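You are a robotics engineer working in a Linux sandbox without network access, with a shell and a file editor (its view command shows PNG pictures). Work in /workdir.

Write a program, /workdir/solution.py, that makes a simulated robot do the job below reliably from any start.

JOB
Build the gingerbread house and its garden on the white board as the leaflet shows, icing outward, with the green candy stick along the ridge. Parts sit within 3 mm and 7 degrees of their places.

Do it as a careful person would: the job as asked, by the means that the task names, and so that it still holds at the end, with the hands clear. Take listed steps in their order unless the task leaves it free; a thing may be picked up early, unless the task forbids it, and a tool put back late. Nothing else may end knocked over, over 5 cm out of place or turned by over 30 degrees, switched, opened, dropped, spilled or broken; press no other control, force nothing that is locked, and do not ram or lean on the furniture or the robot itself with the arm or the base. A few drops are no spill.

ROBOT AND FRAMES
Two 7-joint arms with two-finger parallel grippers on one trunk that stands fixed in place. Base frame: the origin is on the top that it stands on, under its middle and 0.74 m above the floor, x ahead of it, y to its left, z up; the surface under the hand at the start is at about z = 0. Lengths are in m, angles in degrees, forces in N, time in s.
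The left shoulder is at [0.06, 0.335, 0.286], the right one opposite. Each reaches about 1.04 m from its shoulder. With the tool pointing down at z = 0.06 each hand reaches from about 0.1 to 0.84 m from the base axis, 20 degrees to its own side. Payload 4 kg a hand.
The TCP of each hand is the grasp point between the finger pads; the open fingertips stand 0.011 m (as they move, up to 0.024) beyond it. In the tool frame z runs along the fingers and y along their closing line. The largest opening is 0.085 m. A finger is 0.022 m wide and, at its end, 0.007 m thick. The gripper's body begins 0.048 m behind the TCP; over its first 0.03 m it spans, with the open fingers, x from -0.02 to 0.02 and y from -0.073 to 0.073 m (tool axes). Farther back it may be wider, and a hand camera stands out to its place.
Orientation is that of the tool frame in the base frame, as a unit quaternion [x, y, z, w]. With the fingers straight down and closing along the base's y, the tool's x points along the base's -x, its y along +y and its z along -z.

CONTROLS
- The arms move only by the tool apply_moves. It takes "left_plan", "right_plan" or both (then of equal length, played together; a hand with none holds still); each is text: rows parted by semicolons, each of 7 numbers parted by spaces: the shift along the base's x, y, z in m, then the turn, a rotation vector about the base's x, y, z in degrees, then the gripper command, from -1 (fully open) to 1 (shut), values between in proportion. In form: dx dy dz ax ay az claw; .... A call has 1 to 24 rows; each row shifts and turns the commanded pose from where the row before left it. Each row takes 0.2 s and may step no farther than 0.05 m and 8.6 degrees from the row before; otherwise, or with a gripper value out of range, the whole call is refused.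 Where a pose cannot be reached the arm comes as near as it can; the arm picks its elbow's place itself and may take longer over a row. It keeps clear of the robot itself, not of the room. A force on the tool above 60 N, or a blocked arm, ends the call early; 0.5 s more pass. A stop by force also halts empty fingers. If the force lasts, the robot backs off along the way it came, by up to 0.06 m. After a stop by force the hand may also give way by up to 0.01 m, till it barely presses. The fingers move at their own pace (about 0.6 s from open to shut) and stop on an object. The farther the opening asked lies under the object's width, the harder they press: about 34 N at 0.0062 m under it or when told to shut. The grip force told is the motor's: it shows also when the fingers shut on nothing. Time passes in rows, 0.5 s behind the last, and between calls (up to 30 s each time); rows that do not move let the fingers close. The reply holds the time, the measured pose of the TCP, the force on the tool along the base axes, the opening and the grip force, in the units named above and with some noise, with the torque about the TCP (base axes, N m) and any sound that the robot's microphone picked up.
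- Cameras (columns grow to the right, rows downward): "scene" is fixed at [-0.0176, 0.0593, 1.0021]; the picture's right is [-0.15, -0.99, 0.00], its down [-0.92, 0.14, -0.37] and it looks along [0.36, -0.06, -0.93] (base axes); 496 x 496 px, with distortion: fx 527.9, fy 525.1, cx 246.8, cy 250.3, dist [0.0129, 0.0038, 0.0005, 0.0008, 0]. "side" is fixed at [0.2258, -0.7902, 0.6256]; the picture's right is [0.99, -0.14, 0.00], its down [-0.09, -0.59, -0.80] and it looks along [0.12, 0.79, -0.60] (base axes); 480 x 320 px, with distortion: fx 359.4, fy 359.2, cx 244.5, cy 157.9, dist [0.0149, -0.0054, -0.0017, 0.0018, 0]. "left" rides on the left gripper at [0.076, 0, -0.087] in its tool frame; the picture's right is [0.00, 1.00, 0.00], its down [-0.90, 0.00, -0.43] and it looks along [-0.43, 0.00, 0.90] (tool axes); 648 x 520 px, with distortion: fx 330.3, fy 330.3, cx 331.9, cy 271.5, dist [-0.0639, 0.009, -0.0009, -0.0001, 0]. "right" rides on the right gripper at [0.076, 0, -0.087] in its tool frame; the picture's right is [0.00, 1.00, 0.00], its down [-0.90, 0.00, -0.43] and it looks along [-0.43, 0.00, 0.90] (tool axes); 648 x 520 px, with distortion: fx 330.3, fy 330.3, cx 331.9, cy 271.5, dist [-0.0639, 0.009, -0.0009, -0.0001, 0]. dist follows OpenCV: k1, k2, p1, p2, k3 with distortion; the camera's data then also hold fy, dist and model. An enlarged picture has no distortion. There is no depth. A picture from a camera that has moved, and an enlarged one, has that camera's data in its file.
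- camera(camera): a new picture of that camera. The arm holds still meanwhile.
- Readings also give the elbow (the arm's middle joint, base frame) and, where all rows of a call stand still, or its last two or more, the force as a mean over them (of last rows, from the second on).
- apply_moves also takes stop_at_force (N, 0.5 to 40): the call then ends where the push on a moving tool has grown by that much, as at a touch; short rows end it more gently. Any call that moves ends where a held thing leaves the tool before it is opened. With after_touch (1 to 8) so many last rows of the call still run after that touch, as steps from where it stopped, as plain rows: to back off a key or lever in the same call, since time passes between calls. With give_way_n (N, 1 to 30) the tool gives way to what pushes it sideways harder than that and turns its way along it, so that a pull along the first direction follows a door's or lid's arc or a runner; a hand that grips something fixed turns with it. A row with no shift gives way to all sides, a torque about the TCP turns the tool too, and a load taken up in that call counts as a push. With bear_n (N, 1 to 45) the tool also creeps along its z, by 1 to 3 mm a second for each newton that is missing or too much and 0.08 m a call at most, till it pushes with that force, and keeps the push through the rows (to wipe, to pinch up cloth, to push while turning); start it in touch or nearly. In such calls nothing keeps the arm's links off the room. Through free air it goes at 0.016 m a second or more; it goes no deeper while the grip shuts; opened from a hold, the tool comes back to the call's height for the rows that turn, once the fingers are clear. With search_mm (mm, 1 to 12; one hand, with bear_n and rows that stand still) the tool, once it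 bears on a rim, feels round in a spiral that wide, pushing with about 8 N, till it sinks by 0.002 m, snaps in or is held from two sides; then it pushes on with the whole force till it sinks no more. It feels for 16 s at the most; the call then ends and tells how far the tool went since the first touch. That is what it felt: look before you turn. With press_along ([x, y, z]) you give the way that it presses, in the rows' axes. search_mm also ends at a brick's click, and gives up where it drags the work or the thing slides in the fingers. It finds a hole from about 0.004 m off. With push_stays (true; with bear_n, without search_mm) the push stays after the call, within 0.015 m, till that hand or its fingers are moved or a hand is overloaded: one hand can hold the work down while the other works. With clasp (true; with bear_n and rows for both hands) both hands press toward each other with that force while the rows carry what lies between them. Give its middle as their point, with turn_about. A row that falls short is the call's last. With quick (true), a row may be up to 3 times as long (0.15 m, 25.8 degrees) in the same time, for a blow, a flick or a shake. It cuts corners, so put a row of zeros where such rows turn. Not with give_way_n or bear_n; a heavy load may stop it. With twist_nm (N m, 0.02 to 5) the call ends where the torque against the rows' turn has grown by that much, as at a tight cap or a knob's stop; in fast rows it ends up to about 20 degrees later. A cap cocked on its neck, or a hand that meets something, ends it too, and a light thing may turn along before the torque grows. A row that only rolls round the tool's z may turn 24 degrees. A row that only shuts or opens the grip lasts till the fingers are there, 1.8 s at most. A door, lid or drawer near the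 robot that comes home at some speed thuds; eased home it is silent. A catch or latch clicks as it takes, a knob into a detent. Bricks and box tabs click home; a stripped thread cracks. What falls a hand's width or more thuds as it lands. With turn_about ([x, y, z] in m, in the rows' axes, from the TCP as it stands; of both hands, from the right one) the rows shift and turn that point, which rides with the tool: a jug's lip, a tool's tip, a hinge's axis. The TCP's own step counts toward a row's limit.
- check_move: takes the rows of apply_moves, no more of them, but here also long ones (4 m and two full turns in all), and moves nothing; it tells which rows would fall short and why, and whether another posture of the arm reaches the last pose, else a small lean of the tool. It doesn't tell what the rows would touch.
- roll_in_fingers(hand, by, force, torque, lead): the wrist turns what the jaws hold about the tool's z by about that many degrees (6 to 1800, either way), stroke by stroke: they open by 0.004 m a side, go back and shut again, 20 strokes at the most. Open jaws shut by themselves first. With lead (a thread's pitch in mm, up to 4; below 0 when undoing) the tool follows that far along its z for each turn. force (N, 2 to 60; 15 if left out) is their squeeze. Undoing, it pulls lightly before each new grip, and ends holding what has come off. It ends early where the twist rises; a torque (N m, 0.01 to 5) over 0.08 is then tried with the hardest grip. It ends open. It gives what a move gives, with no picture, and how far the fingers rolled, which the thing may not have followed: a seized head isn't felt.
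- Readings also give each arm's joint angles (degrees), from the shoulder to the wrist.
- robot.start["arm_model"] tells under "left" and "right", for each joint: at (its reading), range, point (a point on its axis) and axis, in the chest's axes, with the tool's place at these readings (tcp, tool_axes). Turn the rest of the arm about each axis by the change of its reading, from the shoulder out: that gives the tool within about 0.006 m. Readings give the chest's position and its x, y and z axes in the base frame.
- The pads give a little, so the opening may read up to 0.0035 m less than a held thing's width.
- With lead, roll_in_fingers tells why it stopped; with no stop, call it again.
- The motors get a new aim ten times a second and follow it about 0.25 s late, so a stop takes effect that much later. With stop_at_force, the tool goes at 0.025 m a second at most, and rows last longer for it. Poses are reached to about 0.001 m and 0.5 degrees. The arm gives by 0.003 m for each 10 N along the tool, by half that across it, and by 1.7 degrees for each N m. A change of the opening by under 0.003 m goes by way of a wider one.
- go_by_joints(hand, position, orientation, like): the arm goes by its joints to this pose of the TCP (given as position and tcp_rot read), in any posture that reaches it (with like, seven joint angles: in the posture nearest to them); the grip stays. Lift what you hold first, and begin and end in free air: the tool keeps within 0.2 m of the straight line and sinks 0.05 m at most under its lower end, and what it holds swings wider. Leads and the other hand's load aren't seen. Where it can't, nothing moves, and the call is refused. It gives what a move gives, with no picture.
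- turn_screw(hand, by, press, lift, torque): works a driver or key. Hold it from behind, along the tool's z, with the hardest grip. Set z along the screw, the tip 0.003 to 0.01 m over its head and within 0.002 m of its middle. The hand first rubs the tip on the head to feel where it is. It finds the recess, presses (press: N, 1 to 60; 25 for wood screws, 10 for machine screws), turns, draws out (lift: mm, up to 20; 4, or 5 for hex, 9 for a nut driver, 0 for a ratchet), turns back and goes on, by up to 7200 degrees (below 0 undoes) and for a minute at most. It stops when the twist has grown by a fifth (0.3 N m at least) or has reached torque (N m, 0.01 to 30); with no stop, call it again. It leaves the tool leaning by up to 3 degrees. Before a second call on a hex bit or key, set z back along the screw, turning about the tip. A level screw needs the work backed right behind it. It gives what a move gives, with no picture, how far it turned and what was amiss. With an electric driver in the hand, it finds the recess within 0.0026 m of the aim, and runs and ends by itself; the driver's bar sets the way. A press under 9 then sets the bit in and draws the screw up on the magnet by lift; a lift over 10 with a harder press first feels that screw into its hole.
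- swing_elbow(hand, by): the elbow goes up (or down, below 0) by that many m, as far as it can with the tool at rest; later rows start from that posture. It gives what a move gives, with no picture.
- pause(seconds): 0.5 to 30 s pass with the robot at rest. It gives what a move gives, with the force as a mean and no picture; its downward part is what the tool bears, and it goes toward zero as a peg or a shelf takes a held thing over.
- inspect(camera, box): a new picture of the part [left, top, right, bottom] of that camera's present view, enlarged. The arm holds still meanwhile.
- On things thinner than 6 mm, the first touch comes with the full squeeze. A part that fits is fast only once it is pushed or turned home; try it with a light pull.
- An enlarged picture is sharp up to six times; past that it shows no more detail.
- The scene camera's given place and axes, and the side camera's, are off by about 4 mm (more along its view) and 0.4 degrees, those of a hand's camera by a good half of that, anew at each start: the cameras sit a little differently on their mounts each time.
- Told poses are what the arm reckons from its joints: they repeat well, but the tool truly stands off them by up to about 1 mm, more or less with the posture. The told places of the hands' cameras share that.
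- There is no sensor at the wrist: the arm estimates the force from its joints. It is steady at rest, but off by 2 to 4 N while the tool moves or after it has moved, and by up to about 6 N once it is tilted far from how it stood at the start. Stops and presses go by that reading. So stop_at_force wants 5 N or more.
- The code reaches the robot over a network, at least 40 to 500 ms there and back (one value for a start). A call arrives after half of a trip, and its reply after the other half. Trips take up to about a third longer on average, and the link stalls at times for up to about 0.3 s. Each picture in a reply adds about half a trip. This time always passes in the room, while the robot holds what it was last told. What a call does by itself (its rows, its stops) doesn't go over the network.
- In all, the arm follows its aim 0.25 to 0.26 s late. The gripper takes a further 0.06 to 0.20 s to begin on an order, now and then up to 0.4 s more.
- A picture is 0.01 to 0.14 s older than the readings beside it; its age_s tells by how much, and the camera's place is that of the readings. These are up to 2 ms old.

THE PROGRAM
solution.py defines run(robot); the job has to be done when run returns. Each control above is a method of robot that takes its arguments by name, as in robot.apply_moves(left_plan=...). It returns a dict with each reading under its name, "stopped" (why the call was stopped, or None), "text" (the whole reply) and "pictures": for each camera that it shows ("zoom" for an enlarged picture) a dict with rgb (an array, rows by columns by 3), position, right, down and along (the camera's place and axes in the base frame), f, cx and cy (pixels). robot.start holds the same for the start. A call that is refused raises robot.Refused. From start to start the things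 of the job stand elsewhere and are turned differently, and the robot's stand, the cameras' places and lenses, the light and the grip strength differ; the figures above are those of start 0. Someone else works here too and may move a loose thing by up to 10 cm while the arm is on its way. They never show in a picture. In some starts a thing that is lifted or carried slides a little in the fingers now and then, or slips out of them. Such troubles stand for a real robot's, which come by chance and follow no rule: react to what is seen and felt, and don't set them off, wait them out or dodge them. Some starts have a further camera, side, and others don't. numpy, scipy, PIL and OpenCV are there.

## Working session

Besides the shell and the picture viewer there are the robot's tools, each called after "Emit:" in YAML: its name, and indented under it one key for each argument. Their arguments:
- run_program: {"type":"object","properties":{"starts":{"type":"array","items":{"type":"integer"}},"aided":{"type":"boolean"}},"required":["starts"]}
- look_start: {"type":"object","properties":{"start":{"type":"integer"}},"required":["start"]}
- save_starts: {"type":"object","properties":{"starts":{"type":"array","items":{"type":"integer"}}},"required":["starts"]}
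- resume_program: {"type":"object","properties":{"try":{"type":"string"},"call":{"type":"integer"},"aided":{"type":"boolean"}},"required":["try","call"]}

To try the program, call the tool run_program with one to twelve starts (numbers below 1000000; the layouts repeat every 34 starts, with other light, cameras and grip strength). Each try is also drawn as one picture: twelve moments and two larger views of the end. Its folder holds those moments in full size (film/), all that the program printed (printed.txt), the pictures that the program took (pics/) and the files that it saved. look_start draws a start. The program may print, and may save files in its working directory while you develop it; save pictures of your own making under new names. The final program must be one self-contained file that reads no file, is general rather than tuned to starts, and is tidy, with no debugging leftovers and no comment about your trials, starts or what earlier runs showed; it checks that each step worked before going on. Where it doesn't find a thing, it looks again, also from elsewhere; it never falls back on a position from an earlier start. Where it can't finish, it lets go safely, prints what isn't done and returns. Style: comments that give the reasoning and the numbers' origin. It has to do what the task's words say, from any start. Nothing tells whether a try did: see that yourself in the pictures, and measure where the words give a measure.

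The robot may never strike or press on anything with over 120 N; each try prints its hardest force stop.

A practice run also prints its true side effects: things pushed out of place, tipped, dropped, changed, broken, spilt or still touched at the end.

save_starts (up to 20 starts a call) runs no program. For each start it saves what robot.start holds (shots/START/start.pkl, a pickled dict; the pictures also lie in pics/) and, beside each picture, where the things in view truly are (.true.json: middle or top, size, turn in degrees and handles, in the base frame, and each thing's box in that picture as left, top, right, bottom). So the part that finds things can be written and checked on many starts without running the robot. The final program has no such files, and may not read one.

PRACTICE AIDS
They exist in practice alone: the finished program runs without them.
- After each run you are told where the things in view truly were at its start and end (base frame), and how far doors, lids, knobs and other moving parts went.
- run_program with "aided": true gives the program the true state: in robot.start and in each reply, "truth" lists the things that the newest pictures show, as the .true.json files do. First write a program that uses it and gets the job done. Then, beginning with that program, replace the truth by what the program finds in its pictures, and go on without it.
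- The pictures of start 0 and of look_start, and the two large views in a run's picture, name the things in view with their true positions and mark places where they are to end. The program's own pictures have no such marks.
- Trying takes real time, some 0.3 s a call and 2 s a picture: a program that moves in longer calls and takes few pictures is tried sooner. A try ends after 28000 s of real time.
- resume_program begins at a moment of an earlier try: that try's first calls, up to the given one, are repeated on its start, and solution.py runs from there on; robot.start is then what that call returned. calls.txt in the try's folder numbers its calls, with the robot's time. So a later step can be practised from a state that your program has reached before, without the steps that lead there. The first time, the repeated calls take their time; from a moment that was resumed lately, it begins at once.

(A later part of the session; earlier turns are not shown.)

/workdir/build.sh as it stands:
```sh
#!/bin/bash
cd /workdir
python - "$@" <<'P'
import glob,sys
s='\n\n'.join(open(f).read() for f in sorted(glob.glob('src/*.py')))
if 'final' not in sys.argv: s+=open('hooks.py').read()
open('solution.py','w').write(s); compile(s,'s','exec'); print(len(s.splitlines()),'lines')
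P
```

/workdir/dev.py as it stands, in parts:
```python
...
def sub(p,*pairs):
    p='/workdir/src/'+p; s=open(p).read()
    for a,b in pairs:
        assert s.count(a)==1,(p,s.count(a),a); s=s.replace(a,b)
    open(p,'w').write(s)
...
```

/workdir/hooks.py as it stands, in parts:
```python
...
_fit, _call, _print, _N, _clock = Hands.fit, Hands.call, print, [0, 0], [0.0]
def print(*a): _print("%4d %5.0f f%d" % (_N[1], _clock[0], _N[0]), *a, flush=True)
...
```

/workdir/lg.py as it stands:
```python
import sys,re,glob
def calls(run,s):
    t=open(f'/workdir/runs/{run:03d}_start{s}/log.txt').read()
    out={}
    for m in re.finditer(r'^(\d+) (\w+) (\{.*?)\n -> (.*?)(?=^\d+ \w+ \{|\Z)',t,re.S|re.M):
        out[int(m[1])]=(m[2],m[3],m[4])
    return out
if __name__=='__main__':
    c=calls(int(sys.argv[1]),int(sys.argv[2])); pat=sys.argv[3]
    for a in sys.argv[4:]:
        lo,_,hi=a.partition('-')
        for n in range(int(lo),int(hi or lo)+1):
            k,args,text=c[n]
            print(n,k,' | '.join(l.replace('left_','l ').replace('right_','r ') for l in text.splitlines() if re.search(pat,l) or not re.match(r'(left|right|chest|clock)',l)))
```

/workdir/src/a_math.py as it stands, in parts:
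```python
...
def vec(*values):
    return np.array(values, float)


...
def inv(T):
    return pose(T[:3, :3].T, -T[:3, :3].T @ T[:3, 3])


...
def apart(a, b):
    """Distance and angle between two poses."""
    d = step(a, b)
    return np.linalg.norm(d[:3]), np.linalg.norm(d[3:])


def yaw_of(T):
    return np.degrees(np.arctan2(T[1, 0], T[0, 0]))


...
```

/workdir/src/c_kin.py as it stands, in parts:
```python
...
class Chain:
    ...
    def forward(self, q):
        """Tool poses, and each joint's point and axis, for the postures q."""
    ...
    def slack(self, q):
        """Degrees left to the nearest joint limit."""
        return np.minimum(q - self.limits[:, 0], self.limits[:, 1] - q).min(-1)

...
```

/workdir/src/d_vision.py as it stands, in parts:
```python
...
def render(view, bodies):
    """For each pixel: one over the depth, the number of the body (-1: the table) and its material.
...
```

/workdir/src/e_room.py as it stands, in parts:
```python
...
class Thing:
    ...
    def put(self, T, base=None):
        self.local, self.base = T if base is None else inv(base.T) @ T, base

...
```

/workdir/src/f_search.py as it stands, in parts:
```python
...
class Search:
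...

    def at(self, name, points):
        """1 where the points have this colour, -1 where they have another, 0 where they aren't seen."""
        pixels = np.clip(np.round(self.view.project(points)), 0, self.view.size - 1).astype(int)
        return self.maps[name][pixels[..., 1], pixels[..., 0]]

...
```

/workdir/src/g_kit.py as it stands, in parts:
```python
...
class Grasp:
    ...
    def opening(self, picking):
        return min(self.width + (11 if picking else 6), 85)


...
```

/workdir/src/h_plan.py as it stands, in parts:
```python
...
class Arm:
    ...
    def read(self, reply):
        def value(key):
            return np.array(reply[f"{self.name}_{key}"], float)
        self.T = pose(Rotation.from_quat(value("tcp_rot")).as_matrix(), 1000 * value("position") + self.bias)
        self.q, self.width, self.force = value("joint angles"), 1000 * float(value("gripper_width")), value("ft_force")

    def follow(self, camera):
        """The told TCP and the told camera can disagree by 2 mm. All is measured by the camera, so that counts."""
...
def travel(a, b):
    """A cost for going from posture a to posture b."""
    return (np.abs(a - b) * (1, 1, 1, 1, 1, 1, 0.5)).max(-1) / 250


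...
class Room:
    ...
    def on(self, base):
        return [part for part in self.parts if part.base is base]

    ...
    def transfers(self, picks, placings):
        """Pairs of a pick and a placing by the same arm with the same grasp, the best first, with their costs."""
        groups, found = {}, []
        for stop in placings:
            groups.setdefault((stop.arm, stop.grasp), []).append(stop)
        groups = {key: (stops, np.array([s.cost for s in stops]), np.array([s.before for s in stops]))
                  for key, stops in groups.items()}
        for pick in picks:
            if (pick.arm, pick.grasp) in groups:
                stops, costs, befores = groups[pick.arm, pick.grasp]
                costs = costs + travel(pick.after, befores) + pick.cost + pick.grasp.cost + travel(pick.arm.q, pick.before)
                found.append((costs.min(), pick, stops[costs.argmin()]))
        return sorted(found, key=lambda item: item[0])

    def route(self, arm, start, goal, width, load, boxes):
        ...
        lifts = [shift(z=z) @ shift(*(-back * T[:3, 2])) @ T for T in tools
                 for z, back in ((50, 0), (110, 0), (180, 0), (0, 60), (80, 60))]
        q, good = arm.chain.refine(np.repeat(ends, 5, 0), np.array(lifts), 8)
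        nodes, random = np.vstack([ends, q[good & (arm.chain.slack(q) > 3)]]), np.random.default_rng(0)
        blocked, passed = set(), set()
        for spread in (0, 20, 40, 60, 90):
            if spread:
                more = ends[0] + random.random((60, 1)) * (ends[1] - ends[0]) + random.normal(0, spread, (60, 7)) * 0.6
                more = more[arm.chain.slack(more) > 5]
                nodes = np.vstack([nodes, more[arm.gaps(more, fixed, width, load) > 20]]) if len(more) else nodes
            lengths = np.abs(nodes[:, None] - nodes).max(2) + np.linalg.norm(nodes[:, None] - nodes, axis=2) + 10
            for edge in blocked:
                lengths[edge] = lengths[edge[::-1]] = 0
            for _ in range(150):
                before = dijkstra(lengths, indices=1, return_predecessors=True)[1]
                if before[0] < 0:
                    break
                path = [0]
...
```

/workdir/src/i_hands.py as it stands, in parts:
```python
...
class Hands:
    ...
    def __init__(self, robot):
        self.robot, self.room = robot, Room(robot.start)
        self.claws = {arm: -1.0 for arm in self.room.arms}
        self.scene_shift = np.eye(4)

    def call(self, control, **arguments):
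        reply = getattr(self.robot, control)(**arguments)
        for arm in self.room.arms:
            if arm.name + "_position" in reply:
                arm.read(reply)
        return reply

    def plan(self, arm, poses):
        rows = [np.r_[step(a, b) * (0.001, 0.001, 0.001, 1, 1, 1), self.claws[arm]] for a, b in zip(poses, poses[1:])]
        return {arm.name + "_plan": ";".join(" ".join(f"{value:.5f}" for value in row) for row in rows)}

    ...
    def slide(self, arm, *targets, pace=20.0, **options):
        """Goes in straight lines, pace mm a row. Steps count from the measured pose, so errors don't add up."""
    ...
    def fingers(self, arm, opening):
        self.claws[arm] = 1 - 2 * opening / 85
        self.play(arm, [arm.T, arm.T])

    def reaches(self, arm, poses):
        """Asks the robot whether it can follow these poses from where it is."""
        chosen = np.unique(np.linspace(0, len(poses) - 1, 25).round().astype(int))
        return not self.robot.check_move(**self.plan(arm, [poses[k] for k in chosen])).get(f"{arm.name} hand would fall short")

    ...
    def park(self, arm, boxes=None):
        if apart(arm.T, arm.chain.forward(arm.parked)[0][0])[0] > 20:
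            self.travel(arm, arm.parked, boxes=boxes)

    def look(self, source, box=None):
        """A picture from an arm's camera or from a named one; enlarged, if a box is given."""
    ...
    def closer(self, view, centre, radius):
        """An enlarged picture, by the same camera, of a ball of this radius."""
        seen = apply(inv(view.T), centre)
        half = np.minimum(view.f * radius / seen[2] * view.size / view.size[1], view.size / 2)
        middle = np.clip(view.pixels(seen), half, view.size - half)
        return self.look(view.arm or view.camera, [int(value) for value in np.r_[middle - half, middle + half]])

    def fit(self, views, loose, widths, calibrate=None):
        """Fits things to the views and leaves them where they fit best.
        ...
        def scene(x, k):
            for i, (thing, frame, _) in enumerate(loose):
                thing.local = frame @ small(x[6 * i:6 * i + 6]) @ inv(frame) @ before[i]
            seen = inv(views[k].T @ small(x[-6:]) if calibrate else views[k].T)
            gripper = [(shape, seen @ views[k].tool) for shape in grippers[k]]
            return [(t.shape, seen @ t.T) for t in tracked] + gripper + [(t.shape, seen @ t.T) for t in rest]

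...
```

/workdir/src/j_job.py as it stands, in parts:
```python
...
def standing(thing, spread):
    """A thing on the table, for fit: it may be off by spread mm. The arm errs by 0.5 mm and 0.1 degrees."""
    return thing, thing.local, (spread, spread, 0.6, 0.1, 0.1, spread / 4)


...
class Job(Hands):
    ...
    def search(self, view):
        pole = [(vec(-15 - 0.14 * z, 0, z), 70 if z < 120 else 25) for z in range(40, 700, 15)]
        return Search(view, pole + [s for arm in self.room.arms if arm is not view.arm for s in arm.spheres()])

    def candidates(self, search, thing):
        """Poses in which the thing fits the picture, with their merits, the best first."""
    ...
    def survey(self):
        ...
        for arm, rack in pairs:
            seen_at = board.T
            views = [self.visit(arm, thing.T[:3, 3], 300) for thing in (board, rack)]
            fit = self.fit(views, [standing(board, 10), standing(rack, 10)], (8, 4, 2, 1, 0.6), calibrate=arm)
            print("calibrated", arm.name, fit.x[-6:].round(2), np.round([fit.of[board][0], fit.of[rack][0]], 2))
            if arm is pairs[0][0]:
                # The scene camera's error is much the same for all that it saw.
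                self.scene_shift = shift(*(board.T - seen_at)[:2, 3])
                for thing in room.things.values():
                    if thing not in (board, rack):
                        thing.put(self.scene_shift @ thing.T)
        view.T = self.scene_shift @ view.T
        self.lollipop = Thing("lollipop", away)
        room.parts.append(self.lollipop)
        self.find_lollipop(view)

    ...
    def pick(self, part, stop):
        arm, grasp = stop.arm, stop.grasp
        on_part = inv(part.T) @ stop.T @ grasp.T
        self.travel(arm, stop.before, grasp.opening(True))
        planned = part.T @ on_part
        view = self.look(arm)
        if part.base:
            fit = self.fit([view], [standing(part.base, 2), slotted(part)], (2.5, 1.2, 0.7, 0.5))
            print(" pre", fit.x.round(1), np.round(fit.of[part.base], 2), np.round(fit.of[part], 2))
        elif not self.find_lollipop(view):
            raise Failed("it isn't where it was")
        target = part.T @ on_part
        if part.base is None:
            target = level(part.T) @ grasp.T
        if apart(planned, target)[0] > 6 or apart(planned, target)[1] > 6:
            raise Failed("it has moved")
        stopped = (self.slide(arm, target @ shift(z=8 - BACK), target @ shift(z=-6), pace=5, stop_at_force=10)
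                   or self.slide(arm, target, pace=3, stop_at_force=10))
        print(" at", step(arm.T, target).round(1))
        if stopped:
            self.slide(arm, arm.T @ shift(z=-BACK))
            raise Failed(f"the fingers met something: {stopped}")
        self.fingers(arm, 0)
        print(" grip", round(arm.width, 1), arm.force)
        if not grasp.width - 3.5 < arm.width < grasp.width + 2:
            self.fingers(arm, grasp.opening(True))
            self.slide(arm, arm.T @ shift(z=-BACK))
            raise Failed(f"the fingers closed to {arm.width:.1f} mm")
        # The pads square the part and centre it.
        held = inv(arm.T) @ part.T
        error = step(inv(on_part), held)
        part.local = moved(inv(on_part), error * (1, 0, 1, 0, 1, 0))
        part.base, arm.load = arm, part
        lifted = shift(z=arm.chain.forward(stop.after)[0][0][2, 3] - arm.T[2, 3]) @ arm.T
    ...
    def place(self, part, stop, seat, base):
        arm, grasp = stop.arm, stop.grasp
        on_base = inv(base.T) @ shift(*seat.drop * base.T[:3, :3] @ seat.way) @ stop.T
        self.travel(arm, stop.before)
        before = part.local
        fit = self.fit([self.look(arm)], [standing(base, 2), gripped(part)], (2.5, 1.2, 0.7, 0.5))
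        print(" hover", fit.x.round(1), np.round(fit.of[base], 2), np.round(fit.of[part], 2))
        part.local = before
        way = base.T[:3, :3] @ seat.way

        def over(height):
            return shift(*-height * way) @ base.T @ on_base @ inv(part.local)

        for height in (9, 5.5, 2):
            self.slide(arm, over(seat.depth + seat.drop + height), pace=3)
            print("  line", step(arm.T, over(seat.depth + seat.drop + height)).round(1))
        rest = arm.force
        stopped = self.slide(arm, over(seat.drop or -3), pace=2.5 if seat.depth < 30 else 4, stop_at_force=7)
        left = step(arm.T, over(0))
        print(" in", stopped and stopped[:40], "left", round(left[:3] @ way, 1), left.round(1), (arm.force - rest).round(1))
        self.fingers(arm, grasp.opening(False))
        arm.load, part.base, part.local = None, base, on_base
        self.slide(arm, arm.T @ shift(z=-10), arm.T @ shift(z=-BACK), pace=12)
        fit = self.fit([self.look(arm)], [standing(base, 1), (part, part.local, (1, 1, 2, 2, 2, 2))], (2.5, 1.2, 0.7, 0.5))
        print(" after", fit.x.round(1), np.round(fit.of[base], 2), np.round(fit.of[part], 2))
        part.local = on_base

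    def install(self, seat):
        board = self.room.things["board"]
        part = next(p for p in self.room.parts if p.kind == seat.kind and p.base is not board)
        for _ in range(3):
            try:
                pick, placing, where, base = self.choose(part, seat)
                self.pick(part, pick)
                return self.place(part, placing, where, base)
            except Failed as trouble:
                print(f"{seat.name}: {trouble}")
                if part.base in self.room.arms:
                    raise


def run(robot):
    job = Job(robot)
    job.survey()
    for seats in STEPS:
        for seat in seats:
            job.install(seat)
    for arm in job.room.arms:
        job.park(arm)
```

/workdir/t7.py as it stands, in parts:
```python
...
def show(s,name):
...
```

View /workdir/v/a.png

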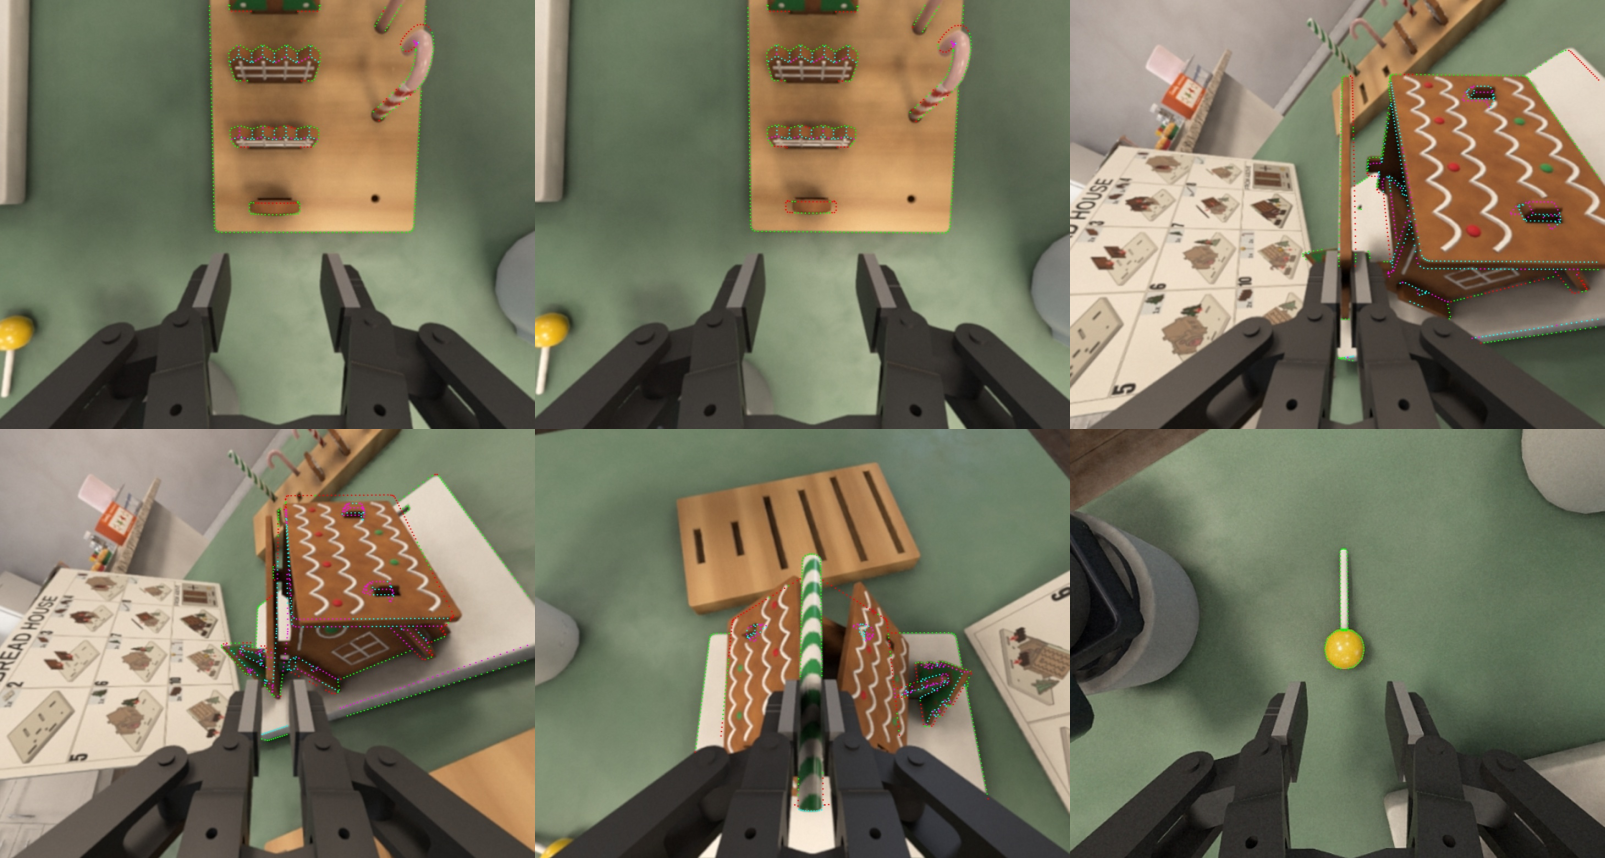

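```bash
cd /workdir && for s in 5 8; do head -n 8 runs/010_start$s/printed.txt | cut -c1-170; ls runs/010_start$s/pics | head -4; done; python lg.py 10 5 'right_pos|right_joint' 72-75; grep -E "^7[3-6] " runs/010_start5/log.txt | cut -c1-330
python - <<'E'
import cv2,numpy as np,glob
ims=[]
for s in (5,8):
    p=sorted(glob.glob(f'runs/010_start{s}/pics/*scene.png')); print(p)
    ims.append(cv2.imread(p[1] if len(p)>1 else p[0]))
    ims+= [cv2.resize(cv2.imread(f'runs/010_start{s}/fits/{n:03d}.jpg'),(496,496),interpolation=cv2.INTER_AREA) for n in (1,3)]
cv2.imwrite('v/a.png',np.vstack([np.hstack(ims[:3]),np.hstack(ims[3:])]))
E
```

```text
   5    18 f0 found [np.float64(3.0), np.float64(2.0), np.float64(1.33), np.float64(1.4)]
   6    18 f2 large rack [np.float64(0.48), np.float64(0.54)]
   7    18 f4 small rack [np.float64(0.16), np.float64(0.15)]
  12    35 f5 calibrated right [-2.27  1.73  2.21  0.35  0.15 -0.08] [1.   0.08]
  19    58 f6 calibrated left [ 0.67  1.27 -3.95  0.07  0.22  0.16] [0.98 0.76]
  19    58 f6 plan left wall right 0.63 [ 0.  0. -1.]
  25    82 f7  pre [ 0.9  0.8 -0.3  0.1  0.1 -0.3  0.   0.  -0.  -0.  -0.  -0. ] [  0.45 338.84] [  0.   273.55]
  27    87 f7  at [-0.1  0.3  0.4 -0.1 -0.1 -0.1]
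000_left.json
000_left.png
000_right.json
000_right.png
   6    24 f0 found [np.float64(3.0), np.float64(1.95), np.float64(1.51), np.float64(1.4)]
   7    24 f2 large rack [np.float64(0.52), np.float64(0.37)]
   8    24 f4 small rack [np.float64(0.16), np.float64(0.13)]
  13    43 f5 calibrated left [-0.77 -0.32 -1.41  0.14  0.1  -0.1 ] [0.99 0.4 ]
  20    68 f6 calibrated right [-1.05  1.35  0.19 -0.28  0.46  0.05] [0.99 0.45]
  21    68 f7 lollipop [  18. -179.   13.] 0.3 [-0.94 -0.33  0.11] [-0.1 -0.6  0.1  0.8 -2.6  1.3] [  1.   241.54]
  21    68 f7 plan left wall right 0.37 [ 0.  0. -1.]
  24    75 f8  pre [-0.5 -1.7 -2.7  0.1 -0.   0.3 -0.3 -0.6 -0.   2.2 -0.  -2. ] [  0.92 289.79] [  0.55 238.91]
000_left.json
000_left.png
000_right.json
000_right.png
72 camera taken
73 apply_moves r position: [0.2664, 0.161, 0.147] | r joint angles: [52.5, 41.2, -25.8, 81.5, 19.2, 61.4, 14.7]
74 go_by_joints r position: [0.4181, 0.1232, 0.5634] | r joint angles: [27.7, 4.2, -21.0, 77.4, -9.0, 47.3, -25.3]
75 go_by_joints r position: [0.2513, -0.0284, 0.9437] | r joint angles: [10.2, -30.0, -22.6, 73.2, -13.0, 29.1, -81.7]
73 apply_moves {'right_plan': '0.00000 0.00000 0.00000 0.00000 0.00000 0.00000 1.00000'}
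74 go_by_joints {'hand': 'right', 'position': [0.4184434992379206, 0.12281870766592443, 0.5637748566727288], 'orientation': [0.884712496982093, 0.15328205850472057, 0.29187954096810514, -0.32953716298547203], 'like': [25.3431317152215, 4.3410236180193, -23.4995513241821, 77.31854995314546, -8.726828366243112, 47.33
75 go_by_joints {'hand': 'right', 'position': [0.25147370545702463, -0.028091723022541145, 0.9434574989969906], 'orientation': [-0.5746748659880073, 0.2108845540304034, -0.3975091618773162, 0.6835663607117143], 'like': [-1.8137365695570011, -32.517952763961404, -21.1991026483642, 73.13709990629093, -36.653656732486
['runs/010_start5/pics/000_scene.png', 'runs/010_start5/pics/010_scene.png']
['runs/010_start8/pics/000_scene.png', 'runs/010_start8/pics/012_scene.png']
```

View /workdir/v/a.png

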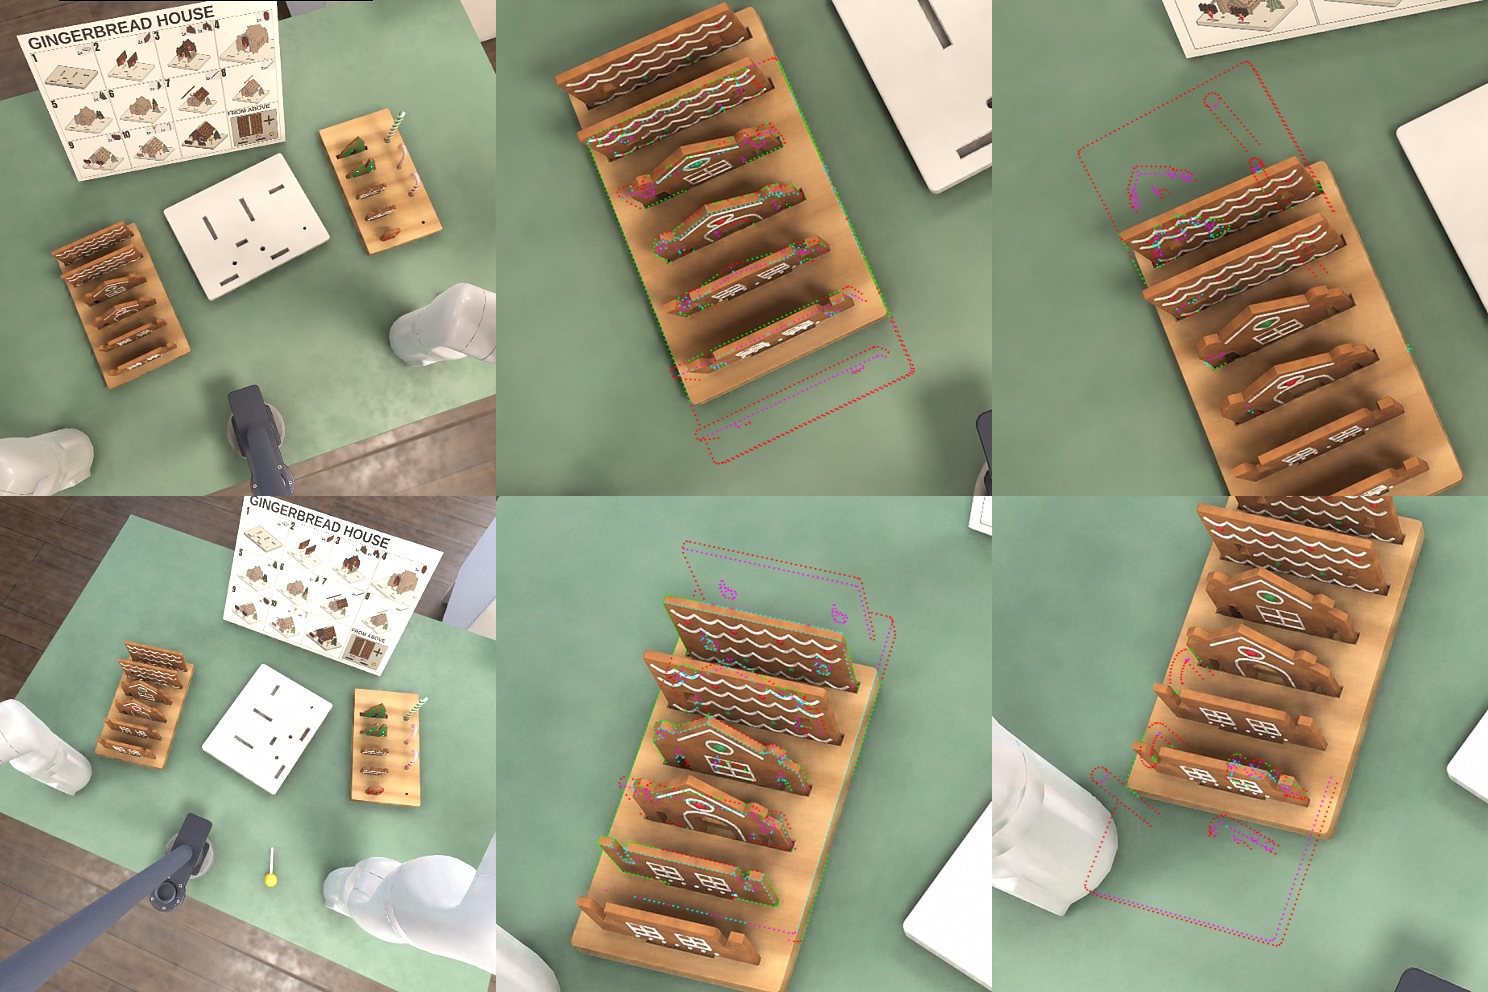

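```bash
cd /workdir && python lg.py 10 2 'left_pos|left_ft|left_grasp' 47-55; python lg.py 10 2 'right_pos' 68-70; ls runs/010_start2/film; python - <<'E'
import cv2,numpy as np,glob
ims=[cv2.imread(f'runs/010_start2/fits/{n:03d}.jpg') for n in (13,14,15)]+[cv2.imread(f'runs/009_start2/fits/{n:03d}.jpg') for n in (13,14)]
ims=[i[150:750,250:750] for i in ims]
f=sorted(glob.glob('runs/010_start2/film/*'))
ims.append(cv2.resize(cv2.imread(f[-1] if 'scene' in f[-1] else f[11]),(500,600)))
cv2.imwrite('v/a.png',np.vstack([np.hstack(ims[:3]),np.hstack(ims[3:])]))
E
```

```text
47 apply_moves l position: [0.247, 0.4191, 0.1188] | l ft_force: [-1.8, 0.4, 0.6] | l grasp_force: 21.8
48 camera taken
49 apply_moves l position: [0.2894, 0.0684, 0.1051] | l ft_force: [0.4, 0.2, -0.6] | l grasp_force: 21.6
50 camera taken
51 apply_moves l position: [0.2885, 0.0659, 0.1014] | l ft_force: [0.3, 1.5, 2.7] | l grasp_force: 21.7
52 apply_moves l position: [0.2886, 0.0652, 0.1011] | l ft_force: [-0.4, 3.3, 16.0] | l grasp_force: 22.1
53 apply_moves l position: [0.2882, 0.065, 0.0965] | l ft_force: [0.0, 3.4, 21.8] | l grasp_force: 21.4
54 apply_moves l position: [0.2875, 0.0651, 0.0779] | l ft_force: [-0.4, 2.7, 23.2] | l grasp_force: 22.0
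55 apply_moves l position: [0.2879, 0.065, 0.0775] | l ft_force: [-0.9, 2.2, 0.7] | l grasp_force: 0.1
68 apply_moves r position: [0.3156, 0.3477, 0.1465]
69 camera taken
70 apply_moves r position: [0.2964, 0.2662, 0.2179] | stopped in row 9 (right hand): the held thing left the tool; the commanded pose is now the measured one
00_0s.png
01_13s.png
02_24s.png
03_42s.png
04_59s.png
05_76s.png
06_93s.png
07_105s.png
08_123s.png
09_143s.png
10_170s.png
11_182s.png
```

View /workdir/v/a.png

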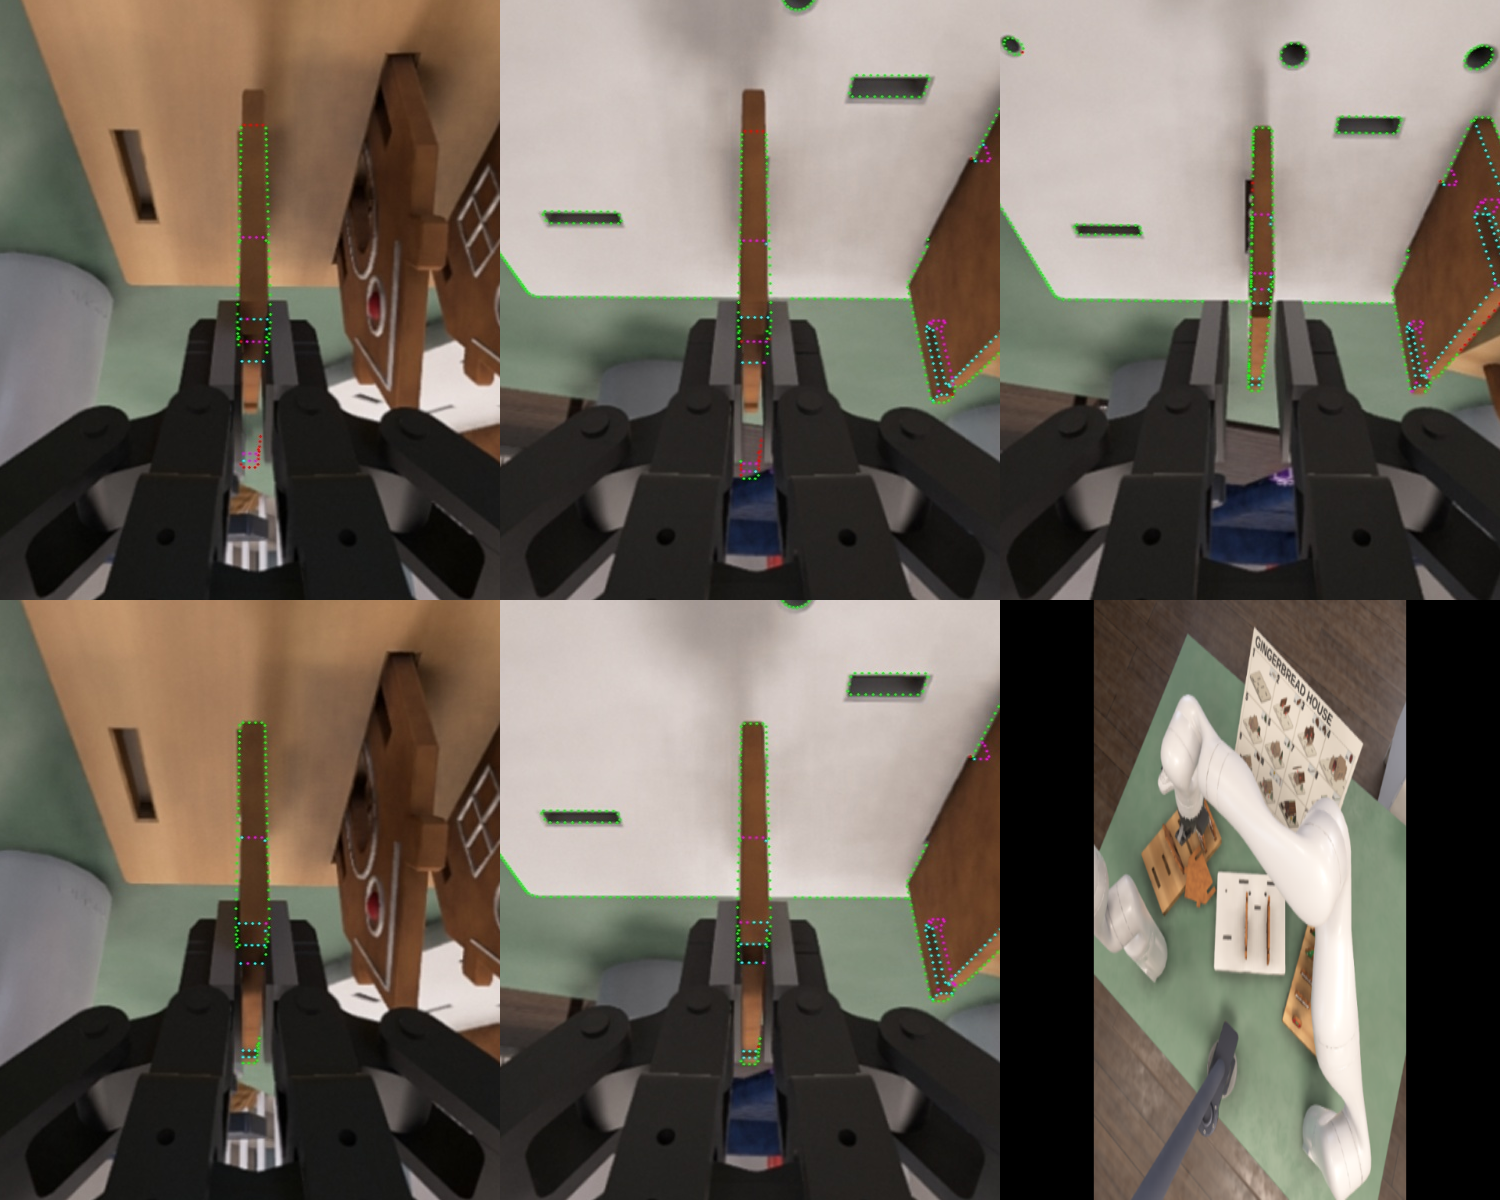

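```bash
cd /workdir && cat > solution.py <<'E'
def run(robot):
    def grip(w, n=1):
        r = robot.apply_moves(left_plan=";".join(["0 0 0 0 0 0 %.4f" % (1 - 2 * w / 85)] * n))
        return "%.1f/%.1f" % (1000 * r["left_gripper_width"], r["left_grasp_force"])
    for w in (31, 30, 29.5, 29, 28.5, 28, 27.5, 27, 26.5, 26, 25):
        a = grip(w); r = robot.pause(seconds=8); b = "%.1f/%.1f" % (1000 * r["left_gripper_width"], r["left_grasp_force"])
        grip(38); c = grip(30.5); grip(38)
        print(w, a, b, "then", c, flush=True)
E
```

```text
(no output)
```

Emit:
resume_program:
  try: "010_start3"
  call: 99

```text
start 3: the program ran to its end; ended at 329 s after 55 calls; force stops 0; side effects: none; picture: runs/011_start3/film.png
truly, at the start (base frame, m): slotted house board middle [0.35, 0.149, 0.01], turned -16.0 degrees; gingerbread side wall middle [0.26, 0.397, 0.047], turned -92.0 degrees; gingerbread door gable middle [0.352, 0.393, 0.064], turned -92.0 degrees; gingerbread roof middle [0.444, 0.39, 0.056], turned -92.0 degrees; gingerbread fence middle [0.209, -0.118, 0.034], turned -100.0 degrees; candy cane middle [0.227, -0.197, 0.044], turned -10.0 degrees; gingerbread side wall middle [0.306, 0.395, 0.047], turned -92.0 degrees; gingerbread window gable middle [0.398, 0.391, 0.064], turned -92.0 degrees; gingerbread roof middle [0.49, 0.388, 0.056], turned -92.0 degrees; gingerbread fence middle [0.254, -0.126, 0.034], turned -100.0 degrees; candy cane middle [0.286, -0.207, 0.044], turned -10.0 degrees; gingerbread door piece middle [0.163, -0.11, 0.04], turned -100.0 degrees; tabbed tree half middle [0.299, -0.134, 0.048], turned -100.0 degrees; pointed tree half middle [0.345, -0.141, 0.051], turned -100.0 degrees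; lollipop middle [0.072, 0.131, 0.008], turned 62.0 degrees; candy stick middle [0.333, -0.215, 0.069], turned -10.0 degrees
truly, at the end (base frame, m): slotted house board middle [0.35, 0.149, 0.01], turned -16.0 degrees; gingerbread side wall middle [0.295, 0.191, 0.045], turned -107.0 degrees; gingerbread door gable middle [0.352, 0.393, 0.064], turned -92.0 degrees; gingerbread roof middle [0.444, 0.39, 0.056], turned -92.0 degrees; gingerbread fence middle [0.209, -0.118, 0.034], turned -100.0 degrees; candy cane middle [0.227, -0.197, 0.044], turned -10.0 degrees; gingerbread side wall middle [0.372, 0.168, 0.045], turned 73.0 degrees; gingerbread window gable middle [0.347, 0.222, 0.073], turned 164.0 degrees; gingerbread roof middle [0.49, 0.388, 0.056], turned -92.0 degrees; gingerbread fence middle [0.254, -0.126, 0.034], turned -100.0 degrees; candy cane middle [0.286, -0.207, 0.044], turned -10.0 degrees; gingerbread door piece middle [0.163, -0.11, 0.04], turned -100.0 degrees; tabbed tree half middle [0.299, -0.134, 0.048], turned -100.0 degrees; pointed tree half middle [0.345, -0.141, 0.051], turned -100.0 degrees; lollipop middle [0.072, 0.131, 0.008], turned 62.0 degrees; candy stick middle [0.333, -0.215, 0.069], turned -10.0 degrees
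31 30.8/0.0 30.8/0.2 then 30.8/0.1
30 30.0/0.1 30.0/0.1 then 30.8/0.1
29.5 30.0/0.0 30.0/0.0 then 30.8/0.0
29 28.8/0.0 28.8/0.0 then 30.8/0.0
28.5 28.8/0.1 28.8/0.0 then 30.8/0.0
28 28.0/0.1 28.0/0.1 then 30.8/0.2
27.5 28.0/0.0 28.0/0.1 then 30.8/0.0
27 26.9/0.1 26.9/0.1 then 30.8/0.1
26.5 26.9/0.0 26.9/0.2 then 30.8/0.0
26 26.0/0.1 26.0/0.0 then 30.8/0.0
25 24.9/0.0 24.9/0.1 then 30.8/0.1
```

```bash
cd /workdir && head -n 5 runs/010_start3/calls.txt | cut -c1-150; grep -nE " 21[2-9]\.| 54[3-8]\." runs/010_start3/calls.txt | cut -c1-150; cat > solution.py <<'E'
def run(robot):
    def grip(w, n=1):
        r = robot.apply_moves(left_plan=";".join(["0 0 0 0 0 0 %.4f" % (1 - 2 * w / 85)] * n))
        return "%.1f/%.1f" % (1000 * r["left_gripper_width"], r["left_grasp_force"])
    for w in (32, 31, 30, 29, 28, 27, 26, 25):
        a = grip(w); r = robot.pause(seconds=8); b = "%.1f/%.1f" % (1000 * r["left_gripper_width"], r["left_grasp_force"])
        grip(38); c = grip(31); grip(38)
        print(w, a, b, "then", c, flush=True)
E
```

```text
1 1.6 s apply_moves
2 1.7 s check_move
3 7.1 s apply_moves
4 12.3 s apply_moves
5 12.5 s check_move
114:114 212.2 s apply_moves
115:115 212.3 s camera
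116:116 215.5 s apply_moves
117:117 216.7 s apply_moves
118:118 218.4 s apply_moves
119:119 219.3 s apply_moves
330:330 544.0 s apply_moves
331:331 545.2 s apply_moves
332:332 546.7 s apply_moves
333:333 547.9 s apply_moves
```

Emit:
resume_program:
  try: "010_start3"
  call: 117

```text
start 3: the program ran to its end; ended at 318 s after 40 calls; force stops 0; side effects: none; picture: runs/012_start3/film.png
truly, at the start (base frame, m): slotted house board middle [0.35, 0.149, 0.01], turned -16.0 degrees; gingerbread side wall middle [0.26, 0.397, 0.047], turned -92.0 degrees; gingerbread door gable middle [0.352, 0.393, 0.064], turned -92.0 degrees; gingerbread roof middle [0.444, 0.39, 0.056], turned -92.0 degrees; gingerbread fence middle [0.209, -0.118, 0.034], turned -100.0 degrees; candy cane middle [0.227, -0.197, 0.044], turned -10.0 degrees; gingerbread side wall middle [0.306, 0.395, 0.047], turned -92.0 degrees; gingerbread window gable middle [0.398, 0.391, 0.064], turned -92.0 degrees; gingerbread roof middle [0.49, 0.388, 0.056], turned -92.0 degrees; gingerbread fence middle [0.254, -0.126, 0.034], turned -100.0 degrees; candy cane middle [0.286, -0.207, 0.044], turned -10.0 degrees; gingerbread door piece middle [0.163, -0.11, 0.04], turned -100.0 degrees; tabbed tree half middle [0.299, -0.134, 0.048], turned -100.0 degrees; pointed tree half middle [0.345, -0.141, 0.051], turned -100.0 degrees; lollipop middle [0.072, 0.131, 0.008], turned 62.0 degrees; candy stick middle [0.333, -0.215, 0.069], turned -10.0 degrees
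truly, at the end (base frame, m): slotted house board middle [0.35, 0.149, 0.01], turned -16.0 degrees; gingerbread side wall middle [0.295, 0.191, 0.045], turned -107.0 degrees; gingerbread door gable middle [0.322, 0.136, 0.073], turned -17.0 degrees; gingerbread roof middle [0.444, 0.39, 0.056], turned -92.0 degrees; gingerbread fence middle [0.209, -0.118, 0.034], turned -100.0 degrees; candy cane middle [0.227, -0.197, 0.044], turned -10.0 degrees; gingerbread side wall middle [0.372, 0.168, 0.045], turned 73.0 degrees; gingerbread window gable middle [0.347, 0.222, 0.073], turned 164.0 degrees; gingerbread roof middle [0.49, 0.388, 0.056], turned -92.0 degrees; gingerbread fence middle [0.254, -0.126, 0.034], turned -100.0 degrees; candy cane middle [0.286, -0.207, 0.044], turned -10.0 degrees; gingerbread door piece middle [0.164, -0.11, 0.04], turned -100.0 degrees; tabbed tree half middle [0.299, -0.134, 0.048], turned -100.0 degrees; pointed tree half middle [0.345, -0.141, 0.051], turned -100.0 degrees; candy stick middle [0.333, -0.215, 0.069], turned -10.0 degrees; garden rack middle [0.272, -0.159, 0.011], turned -100.0 degrees
32 31.9/0.3 31.9/0.7 then 31.6/2.2
31 31.6/1.2 31.6/1.3 then 31.9/1.2
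30 31.1/4.0 31.1/4.1 then 31.1/1.8
29 30.0/15.6 30.8/6.9 then 31.6/1.1
28 30.5/10.0 30.5/10.2 then 31.6/2.0
27 30.0/15.3 30.0/15.0 then 31.6/1.0
26 29.7/20.0 29.7/19.7 then 31.6/0.9
25 28.8/21.1 28.8/20.9 then 30.8/0.1
```

```bash
cd /workdir && python - <<'E'
from dev import *
sub('f_search.py',
('''    def at(self, name, points):''','''    def cover(self, things):
        """These things are found, so no other can be where they show."""
        shown = render(self.view, [(t.shape, inv(self.view.T) @ t.T) for t in things])[1] >= 0
        for values in self.maps.values():
            values[shown] = -1

    def at(self, name, points):'''))
sub('h_plan.py',
('''                more = more[arm.chain.slack(more) > 5]
''','''                more = more[(arm.chain.slack(more) > 5) & (arm.chain.forward(more)[0][:, 2, 3] < 550)]
'''))
sub('i_hands.py',
('''self.robot.check_move(**self.plan(arm, [poses[k] for k in chosen]))''','''self.call("check_move", **self.plan(arm, [poses[k] for k in chosen]))'''),
('''        self.scene_shift = np.eye(4)
''','''        self.scene_shift, self.squeezes = np.eye(4), {}
'''),
('''    def reaches(self, arm, poses):''','''    def grip(self, arm, width):
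        """Closes on a thing this wide with 10 to 17 N; from 21 N on, gingerbread and candy give.

        The force follows from how far under the width the fingers are sent, in steps of 1 mm.
        """
        for _ in range(3):
            under = self.squeezes.setdefault(width, min(4, round(width)))
            self.fingers(arm, round(width) - under)
            print(" grip", width, under, round(arm.width, 1), arm.grip)
            if not width - 3.5 < arm.width < width + 2 or arm.grip < 1:
                return False
            if arm.grip > 10 or under >= round(width):
                return True
            self.squeezes[width] = min(under + int(np.clip((14 - arm.grip) / (arm.grip / (under - 1.5)), 1, 3)), round(width))
            self.fingers(arm, width + 4)
        return False

    def reaches(self, arm, poses):'''))
sub('h_plan.py',('''value("ft_force")
''','''value("ft_force")
        self.grip = float(value("grasp_force"))
'''))
sub('j_job.py',
('''        found = {}
        for kind, thing in room.things.items():
            found[kind] = self.candidates(search, thing)
            thing.put(away)
        best = max((sum(merit for merit, _ in choice), k, choice) for k, choice in enumerate(itertools.product(*found.values()))
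                   if all(apart(a[1], b[1])[0] > 130 for a, b in itertools.combinations(choice, 2)))[2]
        for thing, (_, T) in zip(room.things.values(), best):
            thing.put(T)
        print("found", [round(m, 2) for m, _ in best])
''','''        for thing in room.things.values():
            merit, T = self.candidates(search, thing)[0]
            thing.put(T)
            search.cover([thing] + room.on(thing))
            print("found", thing.kind, round(merit, 2), T[:2, 3].round(), round(yaw_of(T)))
'''),
('''        on_part = inv(part.T) @ stop.T @ grasp.T
        self.travel(arm, stop.before, grasp.opening(True))
''','''        part.put(stop.T, part.base)
        on_part = grasp.T
        self.travel(arm, stop.before, grasp.opening(True))
'''),
('''        if apart(planned, target)[0] > 6 or apart(planned, target)[1] > 6:''','''        if apart(planned, target)[0] > 8 or apart(planned, target)[1] > 10:'''),
('''        self.fingers(arm, 0)
        print(" grip", round(arm.width, 1), arm.force)
        if not grasp.width - 3.5 < arm.width < grasp.width + 2:
''','''        if not self.grip(arm, grasp.width):
'''),
('''            self.slide(arm, over(seat.depth + seat.drop + height), pace=3)
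''','''            if self.slide(arm, over(seat.depth + seat.drop + height), pace=3, stop_at_force=7):
                print("  early stop")
                break
'''),
('''                if part.base in self.room.arms:
                    raise
''','''                if part.base in self.room.arms:
                    arm = part.base
                    if "left the tool" not in str(trouble):
                        raise
                    print("DROP", seat.name, arm.T[:3, 3].round())
                    self.fit([self.look(arm)], [standing(board, 1)], (1,))
                    arm.load = None
                    self.room.parts.remove(part)
                    self.park(arm)
                    self.fit([self.closer(self.look("scene"), vec(300, 0, 0), 300)], [standing(board, 1)], (1,))
                    return
'''))
E
sed -i 's/part = next(p for p in self.room.parts if p.kind == seat.kind and p.base is not board)/part = next(p for p in self.room.parts if p.kind == seat.kind and p.base is not board)/' src/j_job.py
cat >> hooks.py <<'E'
_run = run
def run(robot):
    import builtins
    global print
    lines = []
    def print(*a):
        with open("out.txt", "a") as f: _print("%4d %5.0f f%d" % (_N[1], _clock[0], _N[0]), *a, file=f)
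    try:
        _run(robot)
    except Exception:
        import traceback
        print(traceback.format_exc()); _print("CRASH", traceback.format_exc()[-200:])
E
./build.sh
```

```text
1584 lines
```

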